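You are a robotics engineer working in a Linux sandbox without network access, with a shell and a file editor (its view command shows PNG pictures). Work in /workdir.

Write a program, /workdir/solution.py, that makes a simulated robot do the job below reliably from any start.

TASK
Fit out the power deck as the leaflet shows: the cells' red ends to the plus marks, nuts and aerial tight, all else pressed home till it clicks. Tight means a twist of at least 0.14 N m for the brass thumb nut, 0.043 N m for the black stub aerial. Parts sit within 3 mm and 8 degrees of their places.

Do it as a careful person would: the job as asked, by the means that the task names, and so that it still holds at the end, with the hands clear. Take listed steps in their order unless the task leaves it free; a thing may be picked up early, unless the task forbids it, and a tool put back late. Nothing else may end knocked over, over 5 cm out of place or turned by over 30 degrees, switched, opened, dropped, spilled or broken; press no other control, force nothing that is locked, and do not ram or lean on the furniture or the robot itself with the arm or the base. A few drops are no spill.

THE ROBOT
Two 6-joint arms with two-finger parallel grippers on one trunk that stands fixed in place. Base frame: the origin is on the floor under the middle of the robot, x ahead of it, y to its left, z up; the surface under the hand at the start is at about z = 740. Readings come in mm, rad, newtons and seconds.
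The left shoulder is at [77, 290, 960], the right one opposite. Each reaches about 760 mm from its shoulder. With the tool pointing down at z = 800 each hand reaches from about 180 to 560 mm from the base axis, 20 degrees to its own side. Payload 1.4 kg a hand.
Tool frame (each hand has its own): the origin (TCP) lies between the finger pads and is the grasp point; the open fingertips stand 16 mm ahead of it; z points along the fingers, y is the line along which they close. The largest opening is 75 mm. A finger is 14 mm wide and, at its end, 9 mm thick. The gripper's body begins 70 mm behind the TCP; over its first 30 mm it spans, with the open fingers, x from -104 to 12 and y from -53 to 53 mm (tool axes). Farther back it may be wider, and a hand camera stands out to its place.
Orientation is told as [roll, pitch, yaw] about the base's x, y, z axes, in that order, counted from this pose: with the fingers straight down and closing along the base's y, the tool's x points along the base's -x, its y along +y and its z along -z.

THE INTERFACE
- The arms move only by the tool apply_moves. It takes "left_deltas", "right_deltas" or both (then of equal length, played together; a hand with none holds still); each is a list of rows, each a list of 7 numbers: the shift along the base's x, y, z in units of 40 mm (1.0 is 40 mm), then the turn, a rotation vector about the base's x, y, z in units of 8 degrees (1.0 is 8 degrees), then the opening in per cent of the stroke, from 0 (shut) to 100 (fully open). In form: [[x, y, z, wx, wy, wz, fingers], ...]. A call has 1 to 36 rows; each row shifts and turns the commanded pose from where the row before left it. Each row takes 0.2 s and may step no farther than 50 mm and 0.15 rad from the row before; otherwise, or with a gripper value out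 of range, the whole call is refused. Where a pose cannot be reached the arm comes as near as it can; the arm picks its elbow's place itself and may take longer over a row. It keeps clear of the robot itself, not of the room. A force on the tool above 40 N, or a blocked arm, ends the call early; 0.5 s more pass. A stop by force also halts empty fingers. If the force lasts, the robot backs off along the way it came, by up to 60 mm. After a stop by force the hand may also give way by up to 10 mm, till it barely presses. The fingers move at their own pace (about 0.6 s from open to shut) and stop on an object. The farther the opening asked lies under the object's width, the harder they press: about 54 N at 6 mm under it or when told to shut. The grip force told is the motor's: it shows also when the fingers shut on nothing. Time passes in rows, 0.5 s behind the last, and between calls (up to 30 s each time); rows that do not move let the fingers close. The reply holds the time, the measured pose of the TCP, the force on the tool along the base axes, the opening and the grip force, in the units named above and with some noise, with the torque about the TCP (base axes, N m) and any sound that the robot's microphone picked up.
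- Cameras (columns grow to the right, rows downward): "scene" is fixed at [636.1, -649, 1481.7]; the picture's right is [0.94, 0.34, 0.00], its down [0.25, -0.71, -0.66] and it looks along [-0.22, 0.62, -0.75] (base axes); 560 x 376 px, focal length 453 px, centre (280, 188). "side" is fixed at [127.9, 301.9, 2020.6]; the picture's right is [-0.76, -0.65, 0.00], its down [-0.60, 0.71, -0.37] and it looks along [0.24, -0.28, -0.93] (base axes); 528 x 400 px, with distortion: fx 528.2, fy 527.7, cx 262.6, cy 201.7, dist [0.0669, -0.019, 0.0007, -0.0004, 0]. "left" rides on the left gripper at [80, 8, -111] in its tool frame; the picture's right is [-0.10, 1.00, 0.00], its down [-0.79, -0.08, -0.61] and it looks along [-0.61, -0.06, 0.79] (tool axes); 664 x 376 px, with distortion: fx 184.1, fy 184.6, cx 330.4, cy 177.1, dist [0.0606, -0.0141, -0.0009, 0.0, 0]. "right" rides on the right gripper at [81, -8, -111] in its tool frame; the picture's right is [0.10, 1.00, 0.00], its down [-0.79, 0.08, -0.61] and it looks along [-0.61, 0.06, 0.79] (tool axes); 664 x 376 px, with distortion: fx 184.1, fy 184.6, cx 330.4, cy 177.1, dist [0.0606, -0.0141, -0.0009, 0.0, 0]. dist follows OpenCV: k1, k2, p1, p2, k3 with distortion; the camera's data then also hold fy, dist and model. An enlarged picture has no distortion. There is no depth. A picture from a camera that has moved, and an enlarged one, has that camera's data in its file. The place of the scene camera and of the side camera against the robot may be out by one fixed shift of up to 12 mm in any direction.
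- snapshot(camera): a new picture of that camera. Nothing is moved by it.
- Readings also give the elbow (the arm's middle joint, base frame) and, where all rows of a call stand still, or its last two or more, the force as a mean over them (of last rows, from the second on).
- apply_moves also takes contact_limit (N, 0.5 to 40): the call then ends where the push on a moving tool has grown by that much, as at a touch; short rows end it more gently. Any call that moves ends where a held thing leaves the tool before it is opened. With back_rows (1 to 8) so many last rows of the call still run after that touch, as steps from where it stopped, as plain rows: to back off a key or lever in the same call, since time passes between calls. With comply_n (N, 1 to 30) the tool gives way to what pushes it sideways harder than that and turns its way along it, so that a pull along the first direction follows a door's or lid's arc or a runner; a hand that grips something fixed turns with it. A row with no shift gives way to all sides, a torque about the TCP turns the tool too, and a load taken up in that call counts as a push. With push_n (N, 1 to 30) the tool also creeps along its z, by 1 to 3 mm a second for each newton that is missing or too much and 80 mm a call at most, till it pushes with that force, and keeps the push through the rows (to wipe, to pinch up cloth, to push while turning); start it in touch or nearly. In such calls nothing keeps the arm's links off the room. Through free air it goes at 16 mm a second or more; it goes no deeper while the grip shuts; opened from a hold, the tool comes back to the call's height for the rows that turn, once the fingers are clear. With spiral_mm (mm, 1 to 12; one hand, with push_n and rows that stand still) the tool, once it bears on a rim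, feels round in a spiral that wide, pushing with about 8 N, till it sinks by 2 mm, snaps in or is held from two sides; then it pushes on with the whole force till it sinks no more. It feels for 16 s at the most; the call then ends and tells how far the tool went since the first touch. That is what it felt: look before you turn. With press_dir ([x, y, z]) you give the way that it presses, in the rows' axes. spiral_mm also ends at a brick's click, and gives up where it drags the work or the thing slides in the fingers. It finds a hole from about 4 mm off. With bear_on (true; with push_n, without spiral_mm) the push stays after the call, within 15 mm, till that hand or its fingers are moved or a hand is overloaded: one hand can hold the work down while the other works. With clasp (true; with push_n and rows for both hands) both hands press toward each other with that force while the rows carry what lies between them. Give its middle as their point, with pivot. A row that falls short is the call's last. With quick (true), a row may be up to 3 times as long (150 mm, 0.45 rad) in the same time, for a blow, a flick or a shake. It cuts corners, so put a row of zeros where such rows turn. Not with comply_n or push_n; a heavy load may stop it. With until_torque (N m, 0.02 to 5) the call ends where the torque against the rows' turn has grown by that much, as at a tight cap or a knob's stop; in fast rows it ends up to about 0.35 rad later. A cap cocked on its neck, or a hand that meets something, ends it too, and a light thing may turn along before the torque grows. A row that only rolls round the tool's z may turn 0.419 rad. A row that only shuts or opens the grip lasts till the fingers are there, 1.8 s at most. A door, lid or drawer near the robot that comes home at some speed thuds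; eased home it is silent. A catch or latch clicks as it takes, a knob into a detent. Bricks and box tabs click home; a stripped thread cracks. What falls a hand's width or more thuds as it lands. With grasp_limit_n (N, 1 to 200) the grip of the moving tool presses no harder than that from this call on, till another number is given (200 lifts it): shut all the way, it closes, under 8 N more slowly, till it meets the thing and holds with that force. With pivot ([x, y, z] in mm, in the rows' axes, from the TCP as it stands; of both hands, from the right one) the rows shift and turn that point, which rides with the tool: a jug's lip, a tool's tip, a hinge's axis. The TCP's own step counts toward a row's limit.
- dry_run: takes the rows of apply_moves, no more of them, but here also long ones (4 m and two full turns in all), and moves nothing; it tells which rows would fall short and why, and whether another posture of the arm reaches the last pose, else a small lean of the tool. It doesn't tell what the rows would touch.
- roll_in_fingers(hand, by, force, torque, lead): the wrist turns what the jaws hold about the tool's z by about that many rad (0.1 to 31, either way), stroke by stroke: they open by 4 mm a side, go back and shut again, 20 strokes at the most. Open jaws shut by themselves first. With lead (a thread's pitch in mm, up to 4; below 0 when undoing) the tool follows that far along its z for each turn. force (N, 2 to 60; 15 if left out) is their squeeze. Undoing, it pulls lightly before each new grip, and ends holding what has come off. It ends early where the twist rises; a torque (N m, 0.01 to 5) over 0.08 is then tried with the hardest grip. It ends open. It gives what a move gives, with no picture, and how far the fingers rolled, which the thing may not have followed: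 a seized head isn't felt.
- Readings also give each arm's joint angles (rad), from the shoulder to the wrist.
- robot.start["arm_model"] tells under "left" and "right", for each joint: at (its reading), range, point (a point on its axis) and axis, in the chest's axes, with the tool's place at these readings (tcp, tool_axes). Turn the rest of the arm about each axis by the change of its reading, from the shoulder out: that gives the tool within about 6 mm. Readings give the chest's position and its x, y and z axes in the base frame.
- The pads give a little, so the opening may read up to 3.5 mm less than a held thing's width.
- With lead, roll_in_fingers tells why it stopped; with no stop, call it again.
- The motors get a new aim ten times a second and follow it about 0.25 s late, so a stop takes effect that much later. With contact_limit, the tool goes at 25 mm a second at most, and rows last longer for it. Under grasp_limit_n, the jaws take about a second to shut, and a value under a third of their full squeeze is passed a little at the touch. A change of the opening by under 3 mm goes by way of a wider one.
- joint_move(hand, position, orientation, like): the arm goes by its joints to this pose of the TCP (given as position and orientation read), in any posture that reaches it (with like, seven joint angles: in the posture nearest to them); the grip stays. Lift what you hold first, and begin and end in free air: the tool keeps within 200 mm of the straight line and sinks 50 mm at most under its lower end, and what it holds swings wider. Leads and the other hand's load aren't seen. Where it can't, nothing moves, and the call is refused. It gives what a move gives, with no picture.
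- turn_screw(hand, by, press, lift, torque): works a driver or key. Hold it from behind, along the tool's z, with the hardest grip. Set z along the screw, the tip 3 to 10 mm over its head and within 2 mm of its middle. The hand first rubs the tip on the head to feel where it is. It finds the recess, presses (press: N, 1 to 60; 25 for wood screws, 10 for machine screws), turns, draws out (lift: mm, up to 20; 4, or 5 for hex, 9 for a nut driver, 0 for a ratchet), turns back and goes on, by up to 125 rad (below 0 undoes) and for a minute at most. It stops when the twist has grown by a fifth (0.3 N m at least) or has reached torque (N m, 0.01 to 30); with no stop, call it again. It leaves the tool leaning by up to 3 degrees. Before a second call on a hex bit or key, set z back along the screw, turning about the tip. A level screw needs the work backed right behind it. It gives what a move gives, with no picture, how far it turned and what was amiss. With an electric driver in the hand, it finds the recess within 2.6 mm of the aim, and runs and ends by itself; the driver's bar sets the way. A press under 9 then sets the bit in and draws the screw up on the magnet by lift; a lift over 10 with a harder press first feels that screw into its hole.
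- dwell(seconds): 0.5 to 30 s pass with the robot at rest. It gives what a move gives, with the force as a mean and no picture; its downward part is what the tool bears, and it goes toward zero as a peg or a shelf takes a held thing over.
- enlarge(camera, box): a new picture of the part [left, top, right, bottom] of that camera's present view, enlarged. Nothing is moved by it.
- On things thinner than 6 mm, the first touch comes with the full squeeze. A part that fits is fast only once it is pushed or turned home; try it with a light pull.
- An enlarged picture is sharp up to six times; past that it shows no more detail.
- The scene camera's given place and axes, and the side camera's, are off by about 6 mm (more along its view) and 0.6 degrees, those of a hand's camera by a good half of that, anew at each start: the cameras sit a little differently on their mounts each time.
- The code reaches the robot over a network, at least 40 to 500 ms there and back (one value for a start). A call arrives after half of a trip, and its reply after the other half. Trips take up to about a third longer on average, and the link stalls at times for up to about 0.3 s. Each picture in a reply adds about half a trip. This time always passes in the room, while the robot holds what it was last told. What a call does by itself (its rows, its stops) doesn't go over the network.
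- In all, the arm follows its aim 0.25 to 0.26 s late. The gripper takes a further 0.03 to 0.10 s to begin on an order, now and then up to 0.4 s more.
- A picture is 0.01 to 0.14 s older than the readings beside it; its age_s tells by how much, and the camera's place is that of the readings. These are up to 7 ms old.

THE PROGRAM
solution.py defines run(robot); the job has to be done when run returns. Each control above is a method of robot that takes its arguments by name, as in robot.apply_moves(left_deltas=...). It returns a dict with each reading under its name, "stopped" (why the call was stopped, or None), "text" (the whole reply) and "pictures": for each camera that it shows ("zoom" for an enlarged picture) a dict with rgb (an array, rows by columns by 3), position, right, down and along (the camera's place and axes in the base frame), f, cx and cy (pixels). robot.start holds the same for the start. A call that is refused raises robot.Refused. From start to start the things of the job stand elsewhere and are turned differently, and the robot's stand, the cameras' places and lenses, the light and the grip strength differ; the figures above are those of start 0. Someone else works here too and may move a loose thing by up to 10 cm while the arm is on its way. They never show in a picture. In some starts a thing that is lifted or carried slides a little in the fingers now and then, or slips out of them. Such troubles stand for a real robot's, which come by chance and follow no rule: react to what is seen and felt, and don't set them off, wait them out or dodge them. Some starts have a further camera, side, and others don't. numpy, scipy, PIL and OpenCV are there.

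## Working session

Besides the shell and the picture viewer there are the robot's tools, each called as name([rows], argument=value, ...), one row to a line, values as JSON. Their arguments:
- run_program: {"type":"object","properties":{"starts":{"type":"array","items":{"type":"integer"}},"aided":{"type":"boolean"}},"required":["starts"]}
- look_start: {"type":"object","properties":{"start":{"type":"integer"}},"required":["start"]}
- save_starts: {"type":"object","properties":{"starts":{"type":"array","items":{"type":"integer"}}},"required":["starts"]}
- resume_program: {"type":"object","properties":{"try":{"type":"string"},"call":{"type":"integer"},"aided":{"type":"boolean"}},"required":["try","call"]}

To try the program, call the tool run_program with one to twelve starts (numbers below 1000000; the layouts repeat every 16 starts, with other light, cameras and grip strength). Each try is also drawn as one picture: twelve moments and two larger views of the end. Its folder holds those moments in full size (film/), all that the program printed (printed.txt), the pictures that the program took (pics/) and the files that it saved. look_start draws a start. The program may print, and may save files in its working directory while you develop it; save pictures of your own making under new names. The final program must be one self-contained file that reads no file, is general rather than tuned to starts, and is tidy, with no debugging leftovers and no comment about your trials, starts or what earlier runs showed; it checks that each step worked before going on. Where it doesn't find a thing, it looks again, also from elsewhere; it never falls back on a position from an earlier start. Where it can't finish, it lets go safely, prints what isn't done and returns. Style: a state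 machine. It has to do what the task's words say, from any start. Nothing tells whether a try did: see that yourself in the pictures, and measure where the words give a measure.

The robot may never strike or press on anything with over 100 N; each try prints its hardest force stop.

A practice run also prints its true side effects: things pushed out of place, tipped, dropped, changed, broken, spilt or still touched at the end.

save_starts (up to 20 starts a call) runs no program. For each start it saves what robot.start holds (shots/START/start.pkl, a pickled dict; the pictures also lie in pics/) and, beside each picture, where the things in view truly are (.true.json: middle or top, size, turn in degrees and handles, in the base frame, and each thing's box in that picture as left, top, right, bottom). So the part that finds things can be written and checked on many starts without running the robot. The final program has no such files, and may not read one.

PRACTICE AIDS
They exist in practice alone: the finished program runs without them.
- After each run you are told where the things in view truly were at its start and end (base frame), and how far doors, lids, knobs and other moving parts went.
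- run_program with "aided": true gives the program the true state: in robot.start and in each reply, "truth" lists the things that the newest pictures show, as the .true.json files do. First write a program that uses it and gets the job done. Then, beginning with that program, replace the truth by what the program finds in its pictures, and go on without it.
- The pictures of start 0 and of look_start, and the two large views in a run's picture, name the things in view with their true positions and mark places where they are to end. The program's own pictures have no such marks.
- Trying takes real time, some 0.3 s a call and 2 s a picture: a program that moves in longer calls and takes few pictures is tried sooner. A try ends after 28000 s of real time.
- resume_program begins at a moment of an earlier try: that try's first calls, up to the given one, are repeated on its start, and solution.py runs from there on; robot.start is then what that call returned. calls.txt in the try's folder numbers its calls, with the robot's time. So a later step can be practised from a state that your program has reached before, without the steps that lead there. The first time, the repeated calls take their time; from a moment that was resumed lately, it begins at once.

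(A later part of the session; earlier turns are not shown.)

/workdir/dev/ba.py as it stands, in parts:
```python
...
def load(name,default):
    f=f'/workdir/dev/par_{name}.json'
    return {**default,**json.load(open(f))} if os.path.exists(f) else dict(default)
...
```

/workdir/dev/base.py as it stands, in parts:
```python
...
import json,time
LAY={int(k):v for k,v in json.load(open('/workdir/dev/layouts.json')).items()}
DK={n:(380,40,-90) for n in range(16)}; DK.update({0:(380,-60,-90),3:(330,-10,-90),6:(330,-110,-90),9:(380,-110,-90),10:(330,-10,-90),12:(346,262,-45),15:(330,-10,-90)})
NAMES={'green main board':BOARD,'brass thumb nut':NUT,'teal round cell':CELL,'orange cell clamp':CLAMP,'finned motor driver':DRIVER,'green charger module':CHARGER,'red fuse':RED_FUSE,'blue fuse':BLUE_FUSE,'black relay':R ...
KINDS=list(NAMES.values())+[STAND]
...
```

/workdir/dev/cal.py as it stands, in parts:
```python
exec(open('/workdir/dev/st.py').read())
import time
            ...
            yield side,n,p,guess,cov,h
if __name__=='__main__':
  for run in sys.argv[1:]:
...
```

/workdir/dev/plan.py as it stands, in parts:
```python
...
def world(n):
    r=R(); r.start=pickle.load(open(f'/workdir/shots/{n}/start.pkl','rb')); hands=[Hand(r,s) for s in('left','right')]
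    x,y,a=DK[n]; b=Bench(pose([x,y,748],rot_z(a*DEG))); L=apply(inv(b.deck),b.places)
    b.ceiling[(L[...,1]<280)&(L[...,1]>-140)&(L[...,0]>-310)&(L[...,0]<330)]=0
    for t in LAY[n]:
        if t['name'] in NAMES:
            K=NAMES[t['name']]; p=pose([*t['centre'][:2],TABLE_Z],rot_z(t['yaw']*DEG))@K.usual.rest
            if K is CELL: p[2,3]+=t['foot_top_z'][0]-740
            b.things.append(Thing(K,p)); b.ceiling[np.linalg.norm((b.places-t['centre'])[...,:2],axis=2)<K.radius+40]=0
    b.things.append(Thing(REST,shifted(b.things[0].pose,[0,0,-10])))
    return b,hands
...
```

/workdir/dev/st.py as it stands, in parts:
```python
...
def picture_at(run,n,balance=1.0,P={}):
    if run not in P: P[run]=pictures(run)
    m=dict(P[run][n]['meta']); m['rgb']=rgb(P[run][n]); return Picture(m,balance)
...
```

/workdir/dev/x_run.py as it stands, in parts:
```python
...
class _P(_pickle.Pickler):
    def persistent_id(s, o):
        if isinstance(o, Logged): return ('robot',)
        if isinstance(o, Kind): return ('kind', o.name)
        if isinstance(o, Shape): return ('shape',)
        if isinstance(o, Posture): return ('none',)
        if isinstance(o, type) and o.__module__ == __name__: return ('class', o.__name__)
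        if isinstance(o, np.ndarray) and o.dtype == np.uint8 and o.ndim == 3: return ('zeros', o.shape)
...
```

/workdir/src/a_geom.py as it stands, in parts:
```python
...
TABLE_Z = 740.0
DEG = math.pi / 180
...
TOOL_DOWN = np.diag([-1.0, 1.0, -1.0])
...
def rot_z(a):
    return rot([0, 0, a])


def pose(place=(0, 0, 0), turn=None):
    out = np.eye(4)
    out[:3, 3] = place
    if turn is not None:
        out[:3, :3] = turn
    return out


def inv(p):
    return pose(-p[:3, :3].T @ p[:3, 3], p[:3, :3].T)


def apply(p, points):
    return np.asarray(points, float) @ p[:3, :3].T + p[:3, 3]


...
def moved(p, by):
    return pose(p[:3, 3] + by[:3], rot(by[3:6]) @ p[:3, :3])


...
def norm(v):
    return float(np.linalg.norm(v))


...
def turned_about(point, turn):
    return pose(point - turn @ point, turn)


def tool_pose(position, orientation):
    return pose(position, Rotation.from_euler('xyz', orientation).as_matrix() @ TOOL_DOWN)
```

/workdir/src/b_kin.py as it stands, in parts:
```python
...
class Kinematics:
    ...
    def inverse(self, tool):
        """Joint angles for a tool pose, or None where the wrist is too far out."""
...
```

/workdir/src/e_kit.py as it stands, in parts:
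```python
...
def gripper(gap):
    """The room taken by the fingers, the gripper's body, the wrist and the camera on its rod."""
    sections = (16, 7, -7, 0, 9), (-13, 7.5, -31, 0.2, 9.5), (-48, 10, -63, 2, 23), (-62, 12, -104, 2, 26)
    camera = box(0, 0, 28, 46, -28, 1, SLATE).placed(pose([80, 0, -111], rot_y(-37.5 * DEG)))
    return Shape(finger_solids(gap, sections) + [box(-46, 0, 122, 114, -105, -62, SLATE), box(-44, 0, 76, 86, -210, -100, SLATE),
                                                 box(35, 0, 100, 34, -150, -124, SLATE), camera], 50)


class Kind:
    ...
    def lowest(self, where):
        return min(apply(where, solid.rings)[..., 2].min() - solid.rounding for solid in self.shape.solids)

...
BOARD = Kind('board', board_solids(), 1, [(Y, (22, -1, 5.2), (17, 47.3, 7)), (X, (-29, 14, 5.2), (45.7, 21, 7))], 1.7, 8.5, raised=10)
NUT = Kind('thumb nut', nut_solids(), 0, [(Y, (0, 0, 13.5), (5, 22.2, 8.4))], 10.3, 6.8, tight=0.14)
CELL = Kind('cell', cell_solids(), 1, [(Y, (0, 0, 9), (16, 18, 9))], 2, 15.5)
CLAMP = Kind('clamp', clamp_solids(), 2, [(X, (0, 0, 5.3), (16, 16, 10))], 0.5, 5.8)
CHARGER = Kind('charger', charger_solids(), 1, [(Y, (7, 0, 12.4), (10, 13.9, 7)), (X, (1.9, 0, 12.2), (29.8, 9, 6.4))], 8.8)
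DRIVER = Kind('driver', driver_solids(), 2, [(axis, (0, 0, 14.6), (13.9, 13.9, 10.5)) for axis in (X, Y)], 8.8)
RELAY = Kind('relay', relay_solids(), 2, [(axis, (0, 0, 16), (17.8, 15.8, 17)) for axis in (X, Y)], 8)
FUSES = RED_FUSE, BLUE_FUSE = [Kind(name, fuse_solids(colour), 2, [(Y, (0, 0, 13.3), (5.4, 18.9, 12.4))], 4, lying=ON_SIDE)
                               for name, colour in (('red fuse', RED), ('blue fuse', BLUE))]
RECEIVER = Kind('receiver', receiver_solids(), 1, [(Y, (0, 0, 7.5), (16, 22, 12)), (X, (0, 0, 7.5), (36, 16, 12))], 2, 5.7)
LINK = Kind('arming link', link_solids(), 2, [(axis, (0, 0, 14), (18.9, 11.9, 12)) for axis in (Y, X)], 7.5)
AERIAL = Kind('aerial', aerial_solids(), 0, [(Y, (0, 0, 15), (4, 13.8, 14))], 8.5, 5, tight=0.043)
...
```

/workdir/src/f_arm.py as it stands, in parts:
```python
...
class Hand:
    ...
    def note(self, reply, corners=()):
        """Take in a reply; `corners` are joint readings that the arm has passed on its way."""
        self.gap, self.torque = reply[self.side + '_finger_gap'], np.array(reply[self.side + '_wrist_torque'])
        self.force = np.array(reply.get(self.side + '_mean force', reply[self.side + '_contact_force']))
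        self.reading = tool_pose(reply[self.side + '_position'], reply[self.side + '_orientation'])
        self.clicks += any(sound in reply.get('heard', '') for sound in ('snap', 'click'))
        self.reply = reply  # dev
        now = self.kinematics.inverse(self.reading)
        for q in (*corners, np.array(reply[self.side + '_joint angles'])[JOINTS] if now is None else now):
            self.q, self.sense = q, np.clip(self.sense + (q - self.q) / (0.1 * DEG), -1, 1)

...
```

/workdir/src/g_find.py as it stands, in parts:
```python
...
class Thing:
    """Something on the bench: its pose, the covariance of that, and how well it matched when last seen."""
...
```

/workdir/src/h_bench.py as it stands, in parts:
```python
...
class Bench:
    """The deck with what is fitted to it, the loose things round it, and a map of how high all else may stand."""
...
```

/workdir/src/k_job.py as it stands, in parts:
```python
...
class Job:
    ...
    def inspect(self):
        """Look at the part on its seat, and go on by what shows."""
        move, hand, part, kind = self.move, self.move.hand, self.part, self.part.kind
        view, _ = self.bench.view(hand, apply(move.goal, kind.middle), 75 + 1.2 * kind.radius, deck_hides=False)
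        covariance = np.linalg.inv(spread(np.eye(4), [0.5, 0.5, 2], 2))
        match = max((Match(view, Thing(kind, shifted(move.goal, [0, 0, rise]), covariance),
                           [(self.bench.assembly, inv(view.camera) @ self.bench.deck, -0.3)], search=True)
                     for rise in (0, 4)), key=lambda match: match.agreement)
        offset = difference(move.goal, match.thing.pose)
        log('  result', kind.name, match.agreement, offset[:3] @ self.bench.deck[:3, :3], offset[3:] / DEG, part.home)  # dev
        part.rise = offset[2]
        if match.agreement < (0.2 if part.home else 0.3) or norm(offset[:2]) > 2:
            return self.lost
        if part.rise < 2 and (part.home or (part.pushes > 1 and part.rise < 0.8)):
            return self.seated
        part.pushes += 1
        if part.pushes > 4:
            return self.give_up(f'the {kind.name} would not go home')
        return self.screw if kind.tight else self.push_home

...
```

```bash
cd /workdir; cat > dev/fake.py <<'E'
# logic test without the simulator: the world is as the program believes it
import sys,os; os.makedirs('/tmp/fake',exist_ok=True)
exec(open('/workdir/dev/st.py').read()); import json,time
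LAY={int(k):v for k,v in json.load(open('/workdir/dev/layouts.json')).items()}
DK={n:(380,40,-90) for n in range(16)}; DK.update({0:(380,-60,-90),6:(330,-110,-90),9:(380,-110,-90),12:(346,262,-45),**{k:(330,-10,-90) for k in (3,4,10,11,15)}})
NAMES={'green main board':BOARD,'brass thumb nut':NUT,'teal round cell':CELL,'orange cell clamp':CLAMP,'finned motor driver':DRIVER,'green charger module':CHARGER,'red fuse':RED_FUSE,'blue fuse':BLUE_FUSE,'black relay':RELAY,'grey radio receiver':RECEIVER,'black stub aerial':AERIAL,'yellow arming link':LINK}
OUT=[]
def log(*a):
    if a[0] in ('plan','replan','pivot','TROUBLE','no plan','  span') or os.environ.get('V'): OUT.append(' '.join(str(round(x,1)) if isinstance(x,float) else str(x) for x in a))
class Fake:
    class Refused(Exception): pass
    def __init__(s,n):
        s.start=pickle.load(open(f'/workdir/shots/{n}/start.pkl','rb')); s.r={k:v for k,v in s.start.items() if k!='pictures'}; s.calls=s.rows=0; s.turned=0
        s.aim={h:tool_pose(s.r[h+'_position'],s.r[h+'_orientation']) for h in ('left','right')}
    def apply_moves(s,grasp_limit_n=None,**kw):
        (k,rows),=kw.items(); h=k[:-7]; hand=[x for x in s.job.hands if x.side==h][0]; job=s.job; s.calls+=1; s.rows+=len(rows); before=s.aim[h]
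        for r in rows:
            assert norm(r[:3])*40<=50 and norm(r[3:6])*8*DEG<=.15,r
            s.aim[h]=moved(s.aim[h],np.r_[np.array(r[:3])*40,np.array(r[3:6])*8*DEG])
            if hand.kinematics.inverse(s.aim[h]) is None: OUT.append('UNREACHABLE ROW')
        p=s.aim[h].copy(); low=apply(p,gripper(20).corners)[:,2].min()-TABLE_Z; rep=dict(s.r,stopped=None,text=''); gap=rows[-1][6]*.75
        if hand.held:
            w=p@hand.held.pose; low=min(low,hand.held.kind.lowest(w)-TABLE_Z)
            if job.move.seat is not None and norm((w-job.move.goal)[:2,3])<4: low=min(low,(w-job.move.goal)[2,3]-4.5*bool(hand.held.kind.tight))
        if gap==0 and s.state!='push_home': gap=job.move.grasp.width-1
        push=max(0,-low); p[2,3]+=push; T=0.04
        if push>5 and hand.held and not hand.held.kind.tight: rep['heard']='snap'
        if s.state=='screw' and rows[-1][6]==0:
            s.turned-=sum(r[5] for r in rows)*8*DEG
            if s.turned>12: T=0.4 if s.turned>17 else .15; p=turned_about(p[:3,3],rot_z(T/5))@p
        elif s.state!='screw': s.turned=0
        s.r.update({h+'_position':p[:3,3].tolist(),h+'_orientation':Rotation.from_matrix(p[:3,:3]@TOOL_DOWN).as_euler('xyz').tolist(),h+'_finger_gap':gap,h+'_contact_force':[0,0,1.5*push],h+'_wrist_torque':[0,0,T]})
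        rep.update(s.r); return rep
class V: camera=np.eye(4); blockers=[]
Bench.view=lambda s,hand,*a,**k:(V,True); Bench.observe=lambda *a:None
class Match:
    def __init__(s,view,thing,*a,**k): s.thing=Thing(thing.kind,thing.pose); s.agreement=s.score=.9; s.fit=s
def world(n):
    r=Fake(n); job=r.job=Job(r); x,y,a=DK[n]; b=job.bench=Bench(pose([x,y,748],rot_z(a*DEG))); L=apply(inv(b.deck),b.places)
    for h in job.hands: h.model.sightings=[0]*(5 if n!=12 or h.side=='left' else 0)
    b.ceiling[(L[...,1]<280)&(L[...,1]>-140)&(L[...,0]>-310)&(L[...,0]<330)]=0; b.seen[:]=True
    for t in LAY[n]:
        if t['name'] in NAMES:
            K=NAMES[t['name']]; p=pose([*t['centre'][:2],TABLE_Z],rot_z(t['yaw']*DEG))@K.usual.rest
            if K is CELL: p[2,3]+=t['foot_top_z'][0]-740
            b.things.append(Thing(K,p)); b.ceiling[np.linalg.norm((b.places-t['centre'])[...,:2],axis=2)<K.radius+40]=0
    job.sought={}; return r,job
def go(r,job):
    state=job.choose
    while state:
        r.state=getattr(state,'__name__','recover')
        try: state=state()
        except (Blocked,Dropped) as e: OUT.append('in '+r.state); state=functools.partial(job.recover,e)
def brief():
    import re
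    s=' | '.join(OUT); OUT.clear()
    s=re.sub(r'plan (?:\w+ )?(\w{4})\w* ([lr])\w+ tilt ([\d.]+) cost ([\d.]+) seat (None)?[^|]*',lambda m:'%s %s%.0f(%s)%s '%(m[1],m[2].upper(),float(m[3]),m[4],'>' if m[5] else ''),s)
    s=re.sub(r'pivot wall \[ *([-\d.]+) +([-\d.]+)[^]]*\] lean ([\d.]+) slant ([-\d.]+) by ([\d.]+)[^|]*',lambda m:'P%.0f,%.0f/%.0f/%.0f '%(float(m[1]),float(m[2]),float(m[3]),float(m[5])),s)
    s=re.sub(r'replan tilt ([\d.]+) cost ([\d.]+) (None)?[^|]*',lambda m:'r%.0f(%s)%s '%(float(m[1]),m[2],'>' if m[3] else ''),s)
    return re.sub(r'  span (\d+) \d+',r's\1',s).replace('| ','')
if __name__=='__main__':
  for n in map(int,sys.argv[1:]):
    r,job=world(n); t=time.time(); go(r,job); print(n,'\n'.join(OUT) if os.environ.get('V') else brief(),'calls',r.calls,'rows',r.rows,'%.0fs'%(time.time()-t),flush=True)
E
time python3 dev/fake.py 0 2>&1 | tail -20
```

```text
not done: the aerial would not go in
0 boar L22(2.3) plan thumb nut right tilt 0.0 cost 0.4 seat (98, 0, 9.7) spare 1.7 width 22.2 [ 0.  0. 28.] 0.3 s30 plan thumb nut right tilt 37.5 cost 4.1 seat None spare 0.9 width 22.2 [12.72  0.   25.71] 0.3 plan thumb nut left tilt 0.0 cost 0.4 seat (-6, 0, 9.7) spare 1.7 width 22.2 [ 0.  0. 28.] 0.3 s30 cell L0(0.0) cell L0(0.0) clam R0(0.0) char R0(0.5) driv R0(0.0) driv R0(0.1) fuse R120(9.3)> fuse R41(2.9) P115,-46/25/35 r6(0.8) fuse R98(6.7)> fuse R49(3.2) P115,-46/35/45 r4(1.1) rela R8(0.3) rece L0(3.6)> rece L15(0.6) link R0(0.0) aeri R30(3.4)> aeri R0(0.1) r0(0.7) r0(1.0) r0(1.3) r0(1.9) r0(2.4) r0(2.6) r0(3.1) r0(0.0)>  calls 634 rows 3468 144s
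real	2m25.444s
user	3m13.930s
sys	0m7.597s
```

```bash
cd /workdir && ls && wc -l src/*.py dev/*.py
```

```text
__pycache__
dev
mont.py
pics
runs
shots
solution.py
src
start0
t1.py
   123 src/a_geom.py
    74 src/b_kin.py
   148 src/c_shapes.py
   320 src/d_vision.py
   218 src/e_kit.py
   305 src/f_arm.py
   155 src/g_find.py
   107 src/h_bench.py
    82 src/i_move.py
   262 src/j_plan.py
   545 src/k_job.py
    82 dev/ba.py
    19 dev/base.py
     8 dev/c.py
    22 dev/cal.py
    36 dev/data.py
    22 dev/det.py
    34 dev/e1.py
    84 dev/e2.py
    14 dev/e3.py
    19 dev/e4.py
    61 dev/e5.py
    36 dev/e6.py
    74 dev/e7.py
    13 dev/e8.py
     4 dev/ed.py
    63 dev/fake.py
    48 dev/fit_fingers.py
    45 dev/fit_parts.py
    41 dev/fit_tips.py
    25 dev/kin_err.py
    50 dev/kin_fit.py
    19 dev/kin_test.py
    13 dev/lag.py
    19 dev/lag2.py
    18 dev/lag3.py
    31 dev/log.py
    20 dev/m_deck.py
    49 dev/m_parts.py
    18 dev/mos.py
    32 dev/plan.py
    14 dev/plot.py
    12 dev/sheet.py
    28 dev/st.py
    21 dev/stiff.py
    10 dev/t.py
    29 dev/t1.py
    76 dev/t2.py
    47 dev/t3.py
    36 dev/v.py
     6 dev/wrap.py
    47 dev/x_run.py
  3684 total
```

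```bash
cd /workdir && cat src/k_job.py
```

```text
# ---------------------------------------------------------------------------
# The job, as a state machine: each state is a method that returns the next
# ---------------------------------------------------------------------------

PIVOT_GRIP = 8
CLUTCH = {'thumb nut': 12, 'aerial': 10}


class Progress:
    """How far the work on one part has come, and what has been tried."""

    def __init__(self, kind, seats):
        self.kind, self.seats, self.mishaps = kind, seats, []
        self.tries = self.stagings = self.searches = self.pushes = 0
        self.slant = self.rise = 0.0
        self.placed = self.home = False


class Job:

    def __init__(self, robot):
        self.hands = [Hand(robot, side) for side in ('left', 'right')]
        self.postures = [(kind, kind.usual) for kind in (*KINDS, STAND)]
        self.bench = self.part = self.thing = self.move = self.focus = self.sought = None
        self.troubles = 0

    def travel(self, hand, target):
        """Bring a hand to a pose by a safe way, once the other is out of the way."""
        for other in self.hands:
            if other is not hand and norm(other.tool[:3, 3] - other.home[:3, 3]) > 40:
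                other.swing(*route(other, self.bench.obstacles(), other.home))
        hand.swing(*route(hand, self.bench.obstacles(), target))

    def look_at(self, point, slant=0.0):
        """Observe the bench round a point with the hand that sees it best. Tells whether there was a place to look from."""
        obstacles = self.bench.obstacles()
        options = [(*viewpoint(hand, obstacles, point, slant), hand) for hand in self.hands if hand.calibrated]
        _, tool, hand = min(options, key=lambda option: option[0] + 60 * (norm(option[2].tool - option[2].home) < 40))
        if tool is None:
            return False
        hand.opening = 12
        self.travel(hand, tool)
        self.bench.observe(hand, point, [(kind, posture) for kind, posture in self.postures if self.bench.loose_count(kind)])
        return True

    def spot_deck(self, hand):
        """Search what a hand's camera shows for the deck; its pose, or None."""
        picture, rough = hand.look(apply(hand.tool, [-45, 0, 220]), 950), []
        cues = Cues(picture, 3, 10, hand.blockers())
        for pixel in np.mgrid[30:picture.size[0]:60, 30:picture.size[1]:60].reshape(2, -1).T:
            place = ground(picture, hand.camera, pixel)
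            if place[0] > 200 and min(norm((place - other.kinematics.foot)[:2]) for other in self.hands) < 540:
                rough.append(DECK.usual.match(cues, hand.camera, pixel))
        for score, where in sorted(rough, key=lambda match: -match[0])[:2]:
            if score:
                picture = hand.look(where[:3, 3], 500)
                guesses = [inv(hand.camera) @ where @ pose(turn=rot_z(flip)) for flip in (0, math.pi)]
                fits = [locate(picture, DECK.shape, guess, np.linalg.inv(spread(guess, 15, [3, 3, 5])), hand.blockers())
                        for guess in guesses]
                worse, fit = sorted(fits, key=lambda fit: fit.score)
                log('deck', hand.side, worse.score, fit.score, fit.count)  # dev
                if fit.score > max(0.62, worse.score + 0.08) and fit.count > 300:
                    deck = level(hand.camera @ fit.pose, DECK_Z)
                    hand.model.learn(hand.q, hand.sense, deck, fit.pose, fit.doubt(0.25, 0.08))
                    return deck
        return None

    # ----- states that get to know the bench -----

    def find_deck(self):
        for azimuth in (None, 0.6, 0.0, -0.6, 1.0):
            for hand in sorted(self.hands, key=lambda hand: abs(hand.tool[1, 3])):
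                if azimuth is not None:
                    facing = pose(hand.kinematics.foot, rot_z(-azimuth * np.sign(hand.kinematics.foot[1])))
                    hand.swing(facing @ pose([290, 0, 990], TOOL_DOWN))
                deck = self.spot_deck(hand)
                if deck is not None:
                    self.bench = Bench(deck)
                    return self.calibrate
                if azimuth is not None:
                    hand.swing(hand.home)
        return self.give_up('the deck was not found')

    def calibrate(self):
        bench = self.bench
        for hand in self.hands:
            for opening in (46, 26):
                hand.grip(opening)
                hand.sight(hand.look(apply(hand.tool, [0, 0, 10]), 80), fingertips(hand.gap), np.eye(4), on_tool=True)
            poses = calibration_poses(hand, bench)
            for _ in range(min(len(poses), 14)):
                gains = [information_gain(hand, bench.deck, tool) - 0.002 * norm((tool - hand.tool)[:3, 3]) for tool in poses]
                self.travel(hand, poses.pop(int(np.argmax(gains))))
                picture = hand.look(bench.deck[:3, 3], 340)
                if hand.sight(picture, bench.assembly, bench.deck, hand.blockers()):
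                    hand.balance = hand.balance * white_balance(picture, DECK.shape, inv(hand.camera) @ bench.deck) ** 0.6
                if len(hand.model.sightings) >= 10:
                    break
            log('errors', hand.side, len(poses), hand.balance, hand.model.errors / np.where(hand.model.SPREAD > 1, 1, DEG))  # dev
        if not any(hand.calibrated for hand in self.hands):
            return self.give_up('the cameras could not be set by the deck')
        self.focus, self.sought = bench.deck[:3, 3], {kind: bench.loose_count(kind) for kind in KINDS}
        return self.survey

    def survey(self):
        """Look over the bench, outward from where it was last, till what is sought is found."""
        bench = self.bench
        missing = [kind for kind in self.sought if sum(t.quality > SURE for t in bench.loose(kind)) < self.sought[kind]]
        if not missing:
            return self.choose
        for thing in (t for kind in missing for t in bench.loose(kind) if t.quality <= SURE and not t.examined):
            thing.examined = True
            self.look_at(thing.middle)
            return self.survey
        distance = np.linalg.norm(bench.places - bench.deck[:3, 3], axis=2)
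        reach = np.min([np.linalg.norm((bench.places - hand.kinematics.foot)[..., :2], axis=2) for hand in self.hands], 0)
        wanted = ndimage.binary_opening(~bench.seen & (distance < 500) & (reach < 680) & (bench.places[..., 0] > 180), np.ones((3, 3)))
        if not wanted.any():
            return self.choose
        worth = wanted * np.exp(-np.linalg.norm(bench.places - self.focus, axis=2) / 120)
        worth = ndimage.gaussian_filter(worth, (16, 8), mode='constant')
        best = np.unravel_index(worth.argmax(), worth.shape)
        self.look_at(bench.places[best], self.part.slant if self.part else 0.0)
        if (bench.seen & wanted).sum() < 100:
            bench.seen[max(best[0] - 25, 0):best[0] + 26, max(best[1] - 15, 0):best[1] + 16] = True
        return self.survey

    def search(self):
        """Start a new survey for a part that is not where it was thought to be, each time from another side."""
        part = self.part
        part.searches += 1
        if part.searches > 5:
            return self.give_up(f'the {part.kind.name} was not found')
        if part.searches > 1:
            self.widen_search(part.kind)
        self.sought, part.slant = {part.kind: 1}, (0.0, 0.6, -0.6)[(part.searches - 1) % 3]
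        self.bench.seen[:] = False
        return self.survey

    # ----- states that fetch a part -----

    def missing(self):
        """The leaflet's steps, without what is done."""
        done = [(part.kind, tuple(part.pose[:3, 3])) for part in self.bench.fitted] if self.bench else []
        steps = [[(kind, seat) for kind, seat in step if (kind, tuple(seat)) not in done] for step in LEAFLET]
        return [step for step in steps if step]

    def planner(self, thing, least_room=0.3):
        hands = [hand for hand in self.hands if hand.calibrated]
        return Planner(self.bench, hands, thing, self.part.seats, self.part.mishaps, least_room)

    def choose(self):
        """Take the leaflet's next part, and have a fresh look at where it lies."""
        steps = self.missing()
        if not steps:
            return self.finish
        kind = steps[0][0][0]
        if self.part is None:
            self.part = Progress(kind, [seat for other, seat in steps[0] if other is kind])
        things = self.bench.loose(kind)
        if not things:
            return self.search
        self.focus = things[0].middle
        self.look_at(self.focus, self.part.slant)
        things = [t for t in self.bench.loose(kind) if t.quality > (SURE if self.part.searches < 2 else 0.4)]
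        if not things:
            return self.search
        self.thing = min(things, key=lambda thing: norm(thing.middle - self.focus))
        self.thing.pose = self.thing.settled().pose
        return self.plan

    def plan(self):
        part = self.part
        part.tries += 1
        if part.tries > 14:
            return self.give_up(f'the {part.kind.name} would not go in')
        for least_room in (0.3, -1.5):
            planner = self.planner(self.thing, least_room)
            self.move = planner.first_move(planner.picks(), 2.0 * part.stagings)
            if self.move:
                m = self.move; log('plan', part.kind.name, m.hand.side, 'tilt', m.grasp.tilt / DEG, 'cost', m.cost, 'seat', m.seat, 'spare', m.grasp.spare, 'width', m.grasp.width, untwist(inv(m.grasp.tool))[:3], least_room)  # dev
                return self.approach
        log('no plan', part.kind.name, untwist(self.thing.pose))  # dev
        part.tries += 2
        part.slant = 0.6 if part.slant <= 0 else -0.6
        return self.choose

    def approach(self):
        """Bring the open fingers near the part and measure it from there."""
        bench, move, hand, thing = self.bench, self.move, self.move.hand, self.thing
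        hand.opening = move.grasp.opening
        self.travel(hand, move.start @ move.grasp.tool @ pose([0, 0, -34]))
        view, _ = bench.view(hand, thing.middle, 70 + 2 * thing.kind.radius)
        others = [other.blocker(view.camera) for other in bench.things if other is not thing and other.near(thing, 20)]
        expected = Thing(thing.kind, move.start)
        match = Match(view, expected, others, search=True)
        log('close', match.agreement, match.fit.score, difference(move.start, match.thing.pose) / [1, 1, 1, DEG, DEG, DEG], 'lowest', thing.kind.lowest(match.thing.pose) - TABLE_Z)  # dev
        other_way = Match(view, expected.flipped(), others, search=True) if match.agreement < 0.7 else match
        if other_way.agreement > max(0.5, match.agreement + 0.1):
            thing.pose = other_way.thing.settled().pose
            return self.plan
        if match.agreement < 0.35:
            self.part.mishaps.append((hand, move.start @ move.grasp.tool))
            return self.choose
        thing.pose = move.start = match.thing.settled().pose
        return self.pick

    def pick(self):
        move, hand, grasp = self.move, self.move.hand, self.move.grasp
        target = move.start @ grasp.tool
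        by_touch = grasp.spare < 3 and apply(target, gripper(20).corners)[:, 2].min() < TABLE_Z + 6
        hand.settle(target @ pose([0, 0, -14]), within=0.8)
        met = hand.advance(shifted(target, [0, 0, 2 * by_touch]), target[:3, 2], 4)
        if by_touch and not met:
            met = hand.advance(shifted(target, [0, 0, -grasp.spare - 3]))
        if met:
            hand.bear(-1)
        miss = apply(inv(target), hand.tool[:3, 3])
        if miss[2] > -4:
            hand.grip(0)
        log('pick', 'miss', miss, 'touch', by_touch, met, 'gap', hand.gap, hand.force)  # dev
        if not grasp.width - 4.5 < hand.gap < grasp.width + 2:
            self.part.mishaps.append((hand, target))
            hand.grip(grasp.opening)
            hand.line(target @ pose([0, 0, -34]))
            return self.choose
        hand.held = Load(self.part.kind, shifted(inv(grasp.held), -miss * [1, 0, not met]), grasp.width)
        self.bench.things.remove(self.thing)
        hand.shift([0, 0, 25])
        return self.carry

    def carry(self):
        move, hand = self.move, self.move.hand
        if move.seat is not None and self.part.kind in FUSES and hand.held.tilt > UPRIGHT_FUSE:
            return self.pivot
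        rise = 14 + (self.part.kind.entry if move.seat is not None else 4)
        self.travel(hand, shifted(move.goal, [0, 0, rise]) @ inv(hand.held.pose))
        return self.align if move.seat is not None else self.put_down

    def measure_held(self, hand, doubt, toward=(0, 0, 0)):
        """Measure the held part between the fingers, and the hand against the deck. Tells whether the part showed."""
        kind = hand.held.kind
        view, _ = self.bench.view(hand, apply(hand.tool, hand.held.middle) + toward, 75 + 1.2 * kind.radius, deck_hides=False)
        tool = hand.tool
        lever = motion_at((tool @ hand.held.pose)[:3, 3] - apply(tool, [0, 0, 10]))
        for doubt in (doubt, 6):
            covariance = np.linalg.inv(spread(tool, [doubt, 0.4, doubt], [1, (3 if kind.fold else 1.2) * doubt, 1]))
            match = Match(view, Thing(kind, tool @ hand.held.pose, lever @ covariance @ lever.T), search=True)
            log('held', match.agreement, match.fit.score, difference(hand.held.pose, inv(tool) @ match.thing.pose) / [1, 1, 1, DEG, DEG, DEG], hand.gap)  # dev
            if match.agreement > 0.4:
                hand.held.pose = inv(tool) @ match.thing.pose
                return True
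        return False

    def held_as_pick(self):
        """The part in the hand as a planner's thing, and the present grip as its only pick."""
        hand, load = self.move.hand, self.move.hand.held
        grasp = Grasp(inv(load.pose), inv(load.pose), load.width, load.width, load.tilt, 0.0, 0.0)
        return self.planner(Thing(load.kind, hand.tool @ load.pose), -1.8), [Move(0.0, hand, grasp)]

    def replan(self):
        """Decide anew what to do with the part in the hand, as it now lies between the fingers."""
        planner, picks = self.held_as_pick()
        self.part.tries += 0.5
        move = planner.first_move(picks, 3 + 2.0 * self.part.stagings) if self.part.tries < 14 else None
        move = move or planner.riddance(picks)
        if move is None:
            return self.give_up(f'there is no place for the {self.part.kind.name}')
        log('replan', 'tilt', move.grasp.tilt / DEG, 'cost', move.cost, move.seat)  # dev
        self.move = move
        return self.carry

    def pivot(self):
        """Stand a fuse up between the fingers: hold it lightly and push its blades against a wall."""
        hand, load = self.move.hand, self.move.hand.held
        _, stroke = self.held_as_pick()[0].stroke(hand, inv(load.pose))
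        if stroke is None:
            return self.replan
        out = stroke.wall[:3, 0]
        self.travel(hand, shifted(stroke.tools[0], 5 * out + [0, 0, 10]))
        self.measure_held(hand, 2)
        stroke = Stroke(stroke.wall, stroke.lean, inv(load.pose))
        log('pivot', 'wall', apply(inv(self.bench.deck), stroke.wall[:3, 3]), 'lean', stroke.lean / DEG, 'slant', slant_of(inv(load.pose)) / DEG, 'by', stroke.angle / DEG, 'hinge', hinge(inv(load.pose)), apply(load.pose, hinge(inv(load.pose))))  # dev
        hand.settle(shifted(stroke.tools[0], 2 * out), within=0.8)
        hand.grip(0, squeeze=PIVOT_GRIP)
        hand.follow([hand.joints(shifted(tool, -1.0 * out)) for tool in stroke.tools for _ in range(2)])
        for _ in range(3):
            short = difference(stroke.tools[-1], hand.tool)[:3] @ out
            log('   stroke', difference(stroke.tools[-1], hand.tool)[:3] @ stroke.wall[:3, :3], 'F', hand.force @ stroke.wall[:3, :3], hand.gap)  # dev
            if short < 0.3:
                break
            hand.shift(-out * min(short + 0.5, 2))
        hand.line(shifted(hand.tool, 5 * out + [0, 0, 2]))
        hand.grip(0)
        load.pose = inv(stroke.after)
        self.measure_held(hand, 4)
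        log('   now slant', slant_of(inv(load.pose)) / DEG, 'tip', load.pose[:3, 3])  # dev
        return self.replan

    def put_down(self):
        move, hand = self.move, self.move.hand
        self.measure_held(hand, 2)
        goal = shifted(move.goal, [0, 0, -5]) @ inv(hand.held.pose)
        hand.line(shifted(goal, [0, 0, 11]))
        hand.advance(goal)
        thing = Thing(hand.held.kind, hand.tool @ hand.held.pose)
        log('down', thing.kind.lowest(thing.pose) - TABLE_Z)  # dev
        self.let_go(hand, thing, 2)
        self.bench.things.append(thing)
        self.widen_search(thing.kind)
        self.part.stagings += 1
        return self.choose

    def let_go(self, hand, thing, extra=0.0):
        """Take the load off, open the fingers and lift them clear of a thing."""
        hand.line(hand.tool)
        hand.held = None
        hand.grip(self.move.grasp.width + 2 * RELEASE_PLAY + extra)
        top = apply(thing.pose, thing.kind.shape.corners)[:, 2].max()
        hand.shift([0, 0, max(15, top + 10 - apply(hand.tool, [0, 0, 16])[2])], pace=8)

    # ----- states that fit a part -----

    def offset(self):
        """How far the held part is from its goal, allowing for how the arm bends as it presses."""
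        hand = self.move.hand
        return difference(self.move.goal, shifted(hand.tool @ hand.held.pose, [0, 0, hand.GIVE * hand.force[2]]))

    def align(self):
        """Bring the part squarely over its seat, by what the camera shows of both."""
        move, hand, kind = self.move, self.move.hand, self.part.kind
        above = shifted(move.goal, [0, 0, kind.entry + 5])
        for doubt in (2, 1, 1):
            self.measure_held(hand, doubt, 8 * DOWN)
            slid = untwist(hand.held.pose @ move.grasp.held)
            if norm(slid[:3]) > 4 or norm(slid[3:]) > 6 * DEG:
                return self.replan
            miss = difference(hand.tool @ hand.held.pose, above)
            log('align', miss / [1, 1, 1, DEG, DEG, DEG])  # dev
            if norm(miss[:2]) < 1.2 and abs(miss[2]) < 3 and norm(miss[3:]) < min(2 * DEG, 0.6 / kind.radius):
                break
            hand.settle(above @ inv(hand.held.pose), within=1.0)
        return self.insert

    def in_guides(self):
        hand, kind = self.move.hand, self.part.kind
        if kind.tight:
            self.measure_held(hand, 1, 5 * DOWN)
        offset = self.offset()
        log('  at', offset[:3] @ self.bench.deck[:3, :3], offset[3:] @ self.bench.deck[:3, :3] / DEG, 'F', hand.force, 'lag', hand.lag[:3])  # dev
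        return norm(offset[:2]) < 0.9 and offset[2] < kind.entry + 0.5 if kind.tight else offset[2] < kind.entry - 2.7

    def insert(self):
        """Lower the part into its guides; where it lands on their rim, feel round for them."""
        hand, part = self.move.hand, self.part
        clicks, target = hand.clicks, shifted(self.move.goal, 2 * DOWN) @ inv(hand.held.pose)
        for radius in (0, 2.5, 4):
            if radius:
                hand.stir(radius)
                target = shifted(hand.tool, DOWN * (self.offset()[2] + 2))
            hand.advance(target, step=2.5)
            if not part.kind.tight and self.offset()[2] > part.kind.entry - 2.7:
                hand.press(8)
            if self.in_guides():
                part.home = hand.clicks > clicks
                hand.shift(-0.7 * hand.lag[:3] * [1, 1, 0])
                return self.start_thread if part.kind.tight else self.press
        hand.line(shifted(hand.tool, [0, 0, 10]))
        part.tries += 1
        part.mishaps.append((hand, hand.tool))
        return self.replan

    def press(self):
        """Push the part home, still holding it."""
        hand, part = self.move.hand, self.part
        part.home = part.kind is BOARD or part.home or hand.press(20)
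        if hand.force[2] < 6:
            hand.bear(7)
        log('  pressed', part.home, self.offset()[2], hand.force)  # dev
        return self.release

    def release(self):
        self.part.placed = True
        self.let_go(self.move.hand, Thing(self.part.kind, self.move.goal), 2 * bool(self.part.kind.tight))
        return self.inspect

    def inspect(self):
        """Look at the part on its seat, and go on by what shows."""
        move, hand, part, kind = self.move, self.move.hand, self.part, self.part.kind
        view, _ = self.bench.view(hand, apply(move.goal, kind.middle), 75 + 1.2 * kind.radius, deck_hides=False)
        covariance = np.linalg.inv(spread(np.eye(4), [0.5, 0.5, 2], 2))
        match = max((Match(view, Thing(kind, shifted(move.goal, [0, 0, rise]), covariance),
                           [(self.bench.assembly, inv(view.camera) @ self.bench.deck, -0.3)], search=True)
                     for rise in (0, 4)), key=lambda match: match.agreement)
        offset = difference(move.goal, match.thing.pose)
        log('  result', kind.name, match.agreement, offset[:3] @ self.bench.deck[:3, :3], offset[3:] / DEG, part.home)  # dev
        part.rise = offset[2]
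        if match.agreement < (0.2 if part.home else 0.3) or norm(offset[:2]) > 2:
            return self.lost
        if part.rise < 2 and (part.home or (part.pushes > 1 and part.rise < 0.8)):
            return self.seated
        part.pushes += 1
        if part.pushes > 4:
            return self.give_up(f'the {kind.name} would not go home')
        return self.screw if kind.tight else self.push_home

    def push_home(self):
        """Press on top of the part with the shut fingers."""
        move, hand, kind = self.move, self.move.hand, self.part.kind
        planner = self.planner(Thing(kind, move.goal), -1.0)
        top = apply(move.goal, kind.middle * [1, 1, 0]) + [0, 0, kind.top + self.part.rise]
        tools = [pose(top, rot_z(yaw_of(move.goal) + yaw) @ rot_y(tilt) @ TOOL_DOWN) @ pose([0, 0, -16])
                 for yaw in np.arange(8) * math.pi / 4 for tilt in (0, -0.2, 0.2)]
        tool = min(tools, key=lambda tool: planner.cost(hand, shifted(tool, 6 * DOWN), 0) + 30 * (1 + tool[2, 2]) + apart(tool, hand.tool) / 300)
        self.travel(hand, shifted(tool, [0, 0, 12]))
        hand.grip(0)
        hand.settle(shifted(tool, [0, 0, 4]), within=1.0)
        hand.advance(shifted(tool, 8 * DOWN))
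        self.part.home = hand.press(32)
        log('  pushed', self.part.home, hand.force)  # dev
        hand.line(shifted(hand.tool, [0, 0, 12]))
        hand.grip(move.grasp.width + 14)
        return self.inspect

    def turning(self, grip_at):
        """Level poses of the tool round the seat's axis, counterclockwise, as far as the hand has room to go."""
        move, hand = self.move, self.move.hand
        obstacles, shape = self.bench.obstacles(), gripper(round(move.grasp.width + 7))
        sides = []
        for sign in (-1, 1):
            tools = (turned_about(move.goal[:3, 3], rot_z(sign * 0.14 * k)) @ grip_at for k in range(sign > 0, 24))
            sides.append(list(itertools.takewhile(
                lambda tool: hand.model.margin(tool) > 0.1 and obstacles.clearance(shape, tool)[0] > 0.3, tools)))
        return sides[0][::-1] + sides[1]

    def start_thread(self):
        """Turn the part back while bearing on it, so that the threads meet squarely, then give it a first stroke."""
        hand = self.move.hand
        axis = (hand.tool @ hand.held.pose)[:3, 3]
        start = shifted(hand.tool, [*(self.move.goal[:2, 3] - axis[:2]), -1.5])
        tools = self.turning(start)
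        here = min(range(len(tools)), key=lambda k: apart(tools[k], start), default=0)
        log('  span', len(tools), here)  # dev
        hand.grip(0, squeeze=12)
        hand.follow([hand.joints(tool) for tool in tools[here:] + tools[::-1]])
        log('  first', self.offset()[:3], hand.force, hand.torque)  # dev
        return self.release

    def screw(self):
        """Run the part down its thread, stroke by stroke, in a grip so light that it slips once the part is down."""
        move, hand, kind = self.move, self.move.hand, self.part.kind
        opening = move.grasp.width + 7
        grip_at = pose(move.goal[:3, 3] + [0, 0, kind.floor + 19], rot_z(yaw_of(hand.tool) + math.pi) @ TOOL_DOWN)
        tools = max((self.turning(turned_about(move.goal[:3, 3], rot_z(yaw)) @ grip_at) for yaw in (0, 0.5, -0.5)), key=len)
        if len(tools) < 4:
            return self.give_up(f'there is no room to turn the {kind.name}')
        hand.opening = opening
        self.travel(hand, shifted(tools[-1], [0, 0, max(12, kind.top - kind.floor + 8)]))
        self.bench.view(hand, move.goal[:3, 3], 110)
        hand.settle(tools[-1], within=1.0)
        lags = []
        for stroke in range(math.ceil(60 / (0.14 * len(tools)))):
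            if stroke:
                hand.grip(opening)
                hand.follow([hand.joints(tool) for tool in tools[1:]])
            hand.grip(0, squeeze=CLUTCH[kind.name])
            if abs(hand.gap - move.grasp.width) > 3:
                break
            hand.follow([hand.joints(shifted(tool, DOWN)) for tool in tools[-2::-1]])
            lags.append(hand.wrist_lag)
            log('  stroke', stroke, len(tools), 'lag %.4f' % lags[-1], 'T', hand.torque, 'F', hand.force, hand.lag[:3], hand.gap)  # dev
            if len(lags) > 1 and lags[-1] > np.median(lags[:-1]) + 0.008 and hand.torque[2] > 0.07:
                self.part.home = self.tighten(tools, np.median(lags[:-1]))
                if self.part.home:
                    break
        return self.release

    def tighten(self, tools, idle):
        """Grip the part hard and turn it on in small steps. Tells whether it took its twist."""
        move, hand, kind = self.move, self.move.hand, self.part.kind
        hand.grip(move.grasp.width + 7)
        hand.follow([hand.joints(tool) for tool in tools[1:]])
        hand.grip(0)
        for tool in tools[-2::-1]:
            hand.follow([hand.joints(tool)])
            twist = hand.WRIST_STIFFNESS * (hand.wrist_lag - idle)
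            log('  tighten', 'lag %.4f' % hand.wrist_lag, twist, 'T', hand.torque, 'F', hand.force)  # dev
            if min(twist, hand.torque[2] - 0.04) > 1.3 * kind.tight + 0.04:
                return True
        return False

    def seated(self):
        self.bench.set_fitted(self.bench.fitted + [Thing(self.part.kind, inv(self.bench.deck) @ self.move.goal)])
        self.bench.fitted[-1].pose[:3, 3] = self.move.seat
        self.part = None
        return self.choose

    # ----- states for when something has gone wrong, and the end -----

    def widen_search(self, kind):
        """From now on look for parts of this kind however they may lie."""
        self.postures += [(kind, posture) for posture in kind.postures if (kind, posture) not in self.postures]

    def lost(self):
        """Search for a part that has left the hand or its seat, outward from the hand."""
        part = self.part
        part.placed = part.home = False
        part.pushes, part.tries = 0, part.tries + 1
        self.widen_search(part.kind)
        self.focus, self.sought = np.r_[self.move.hand.tool[:2, 3], TABLE_Z], {part.kind: self.bench.loose_count(part.kind)}
        self.bench.seen[:] = False
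        return self.survey

    def recover(self, trouble):
        """Get clear after a stop or a slip, and take the work up again from how things now are."""
        self.troubles += 1
        log('TROUBLE', repr(trouble))  # dev
        if self.troubles > 25:
            return self.give_up(str(trouble))
        if self.part is None or self.move is None:
            return self.find_deck if self.bench is None else self.calibrate if self.sought is None else self.survey
        hand = self.move.hand
        had_load = hand.held is not None
        if had_load and hand.gap < hand.held.width - 5:
            hand.held = None
        elif not had_load and hand.opening < hand.gap - 1:
            hand.grip(hand.gap + 7)
        self.part.mishaps.append((hand, hand.tool))
        raised = lifted(hand, hand.tool, 25, 0)
        if hand.model.margin(raised) > 0:
            hand.line(raised)
        if hand.held:
            hand.grip(0)
            self.measure_held(hand, 4)
            return self.replan
        return self.lost if had_load else self.inspect if self.part.placed else self.choose

    def finish(self):
        for hand in self.hands:
            hand.swing(*route(hand, self.bench.obstacles(), hand.home))

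    def give_up(self, why):
        print('not done:', why)
```

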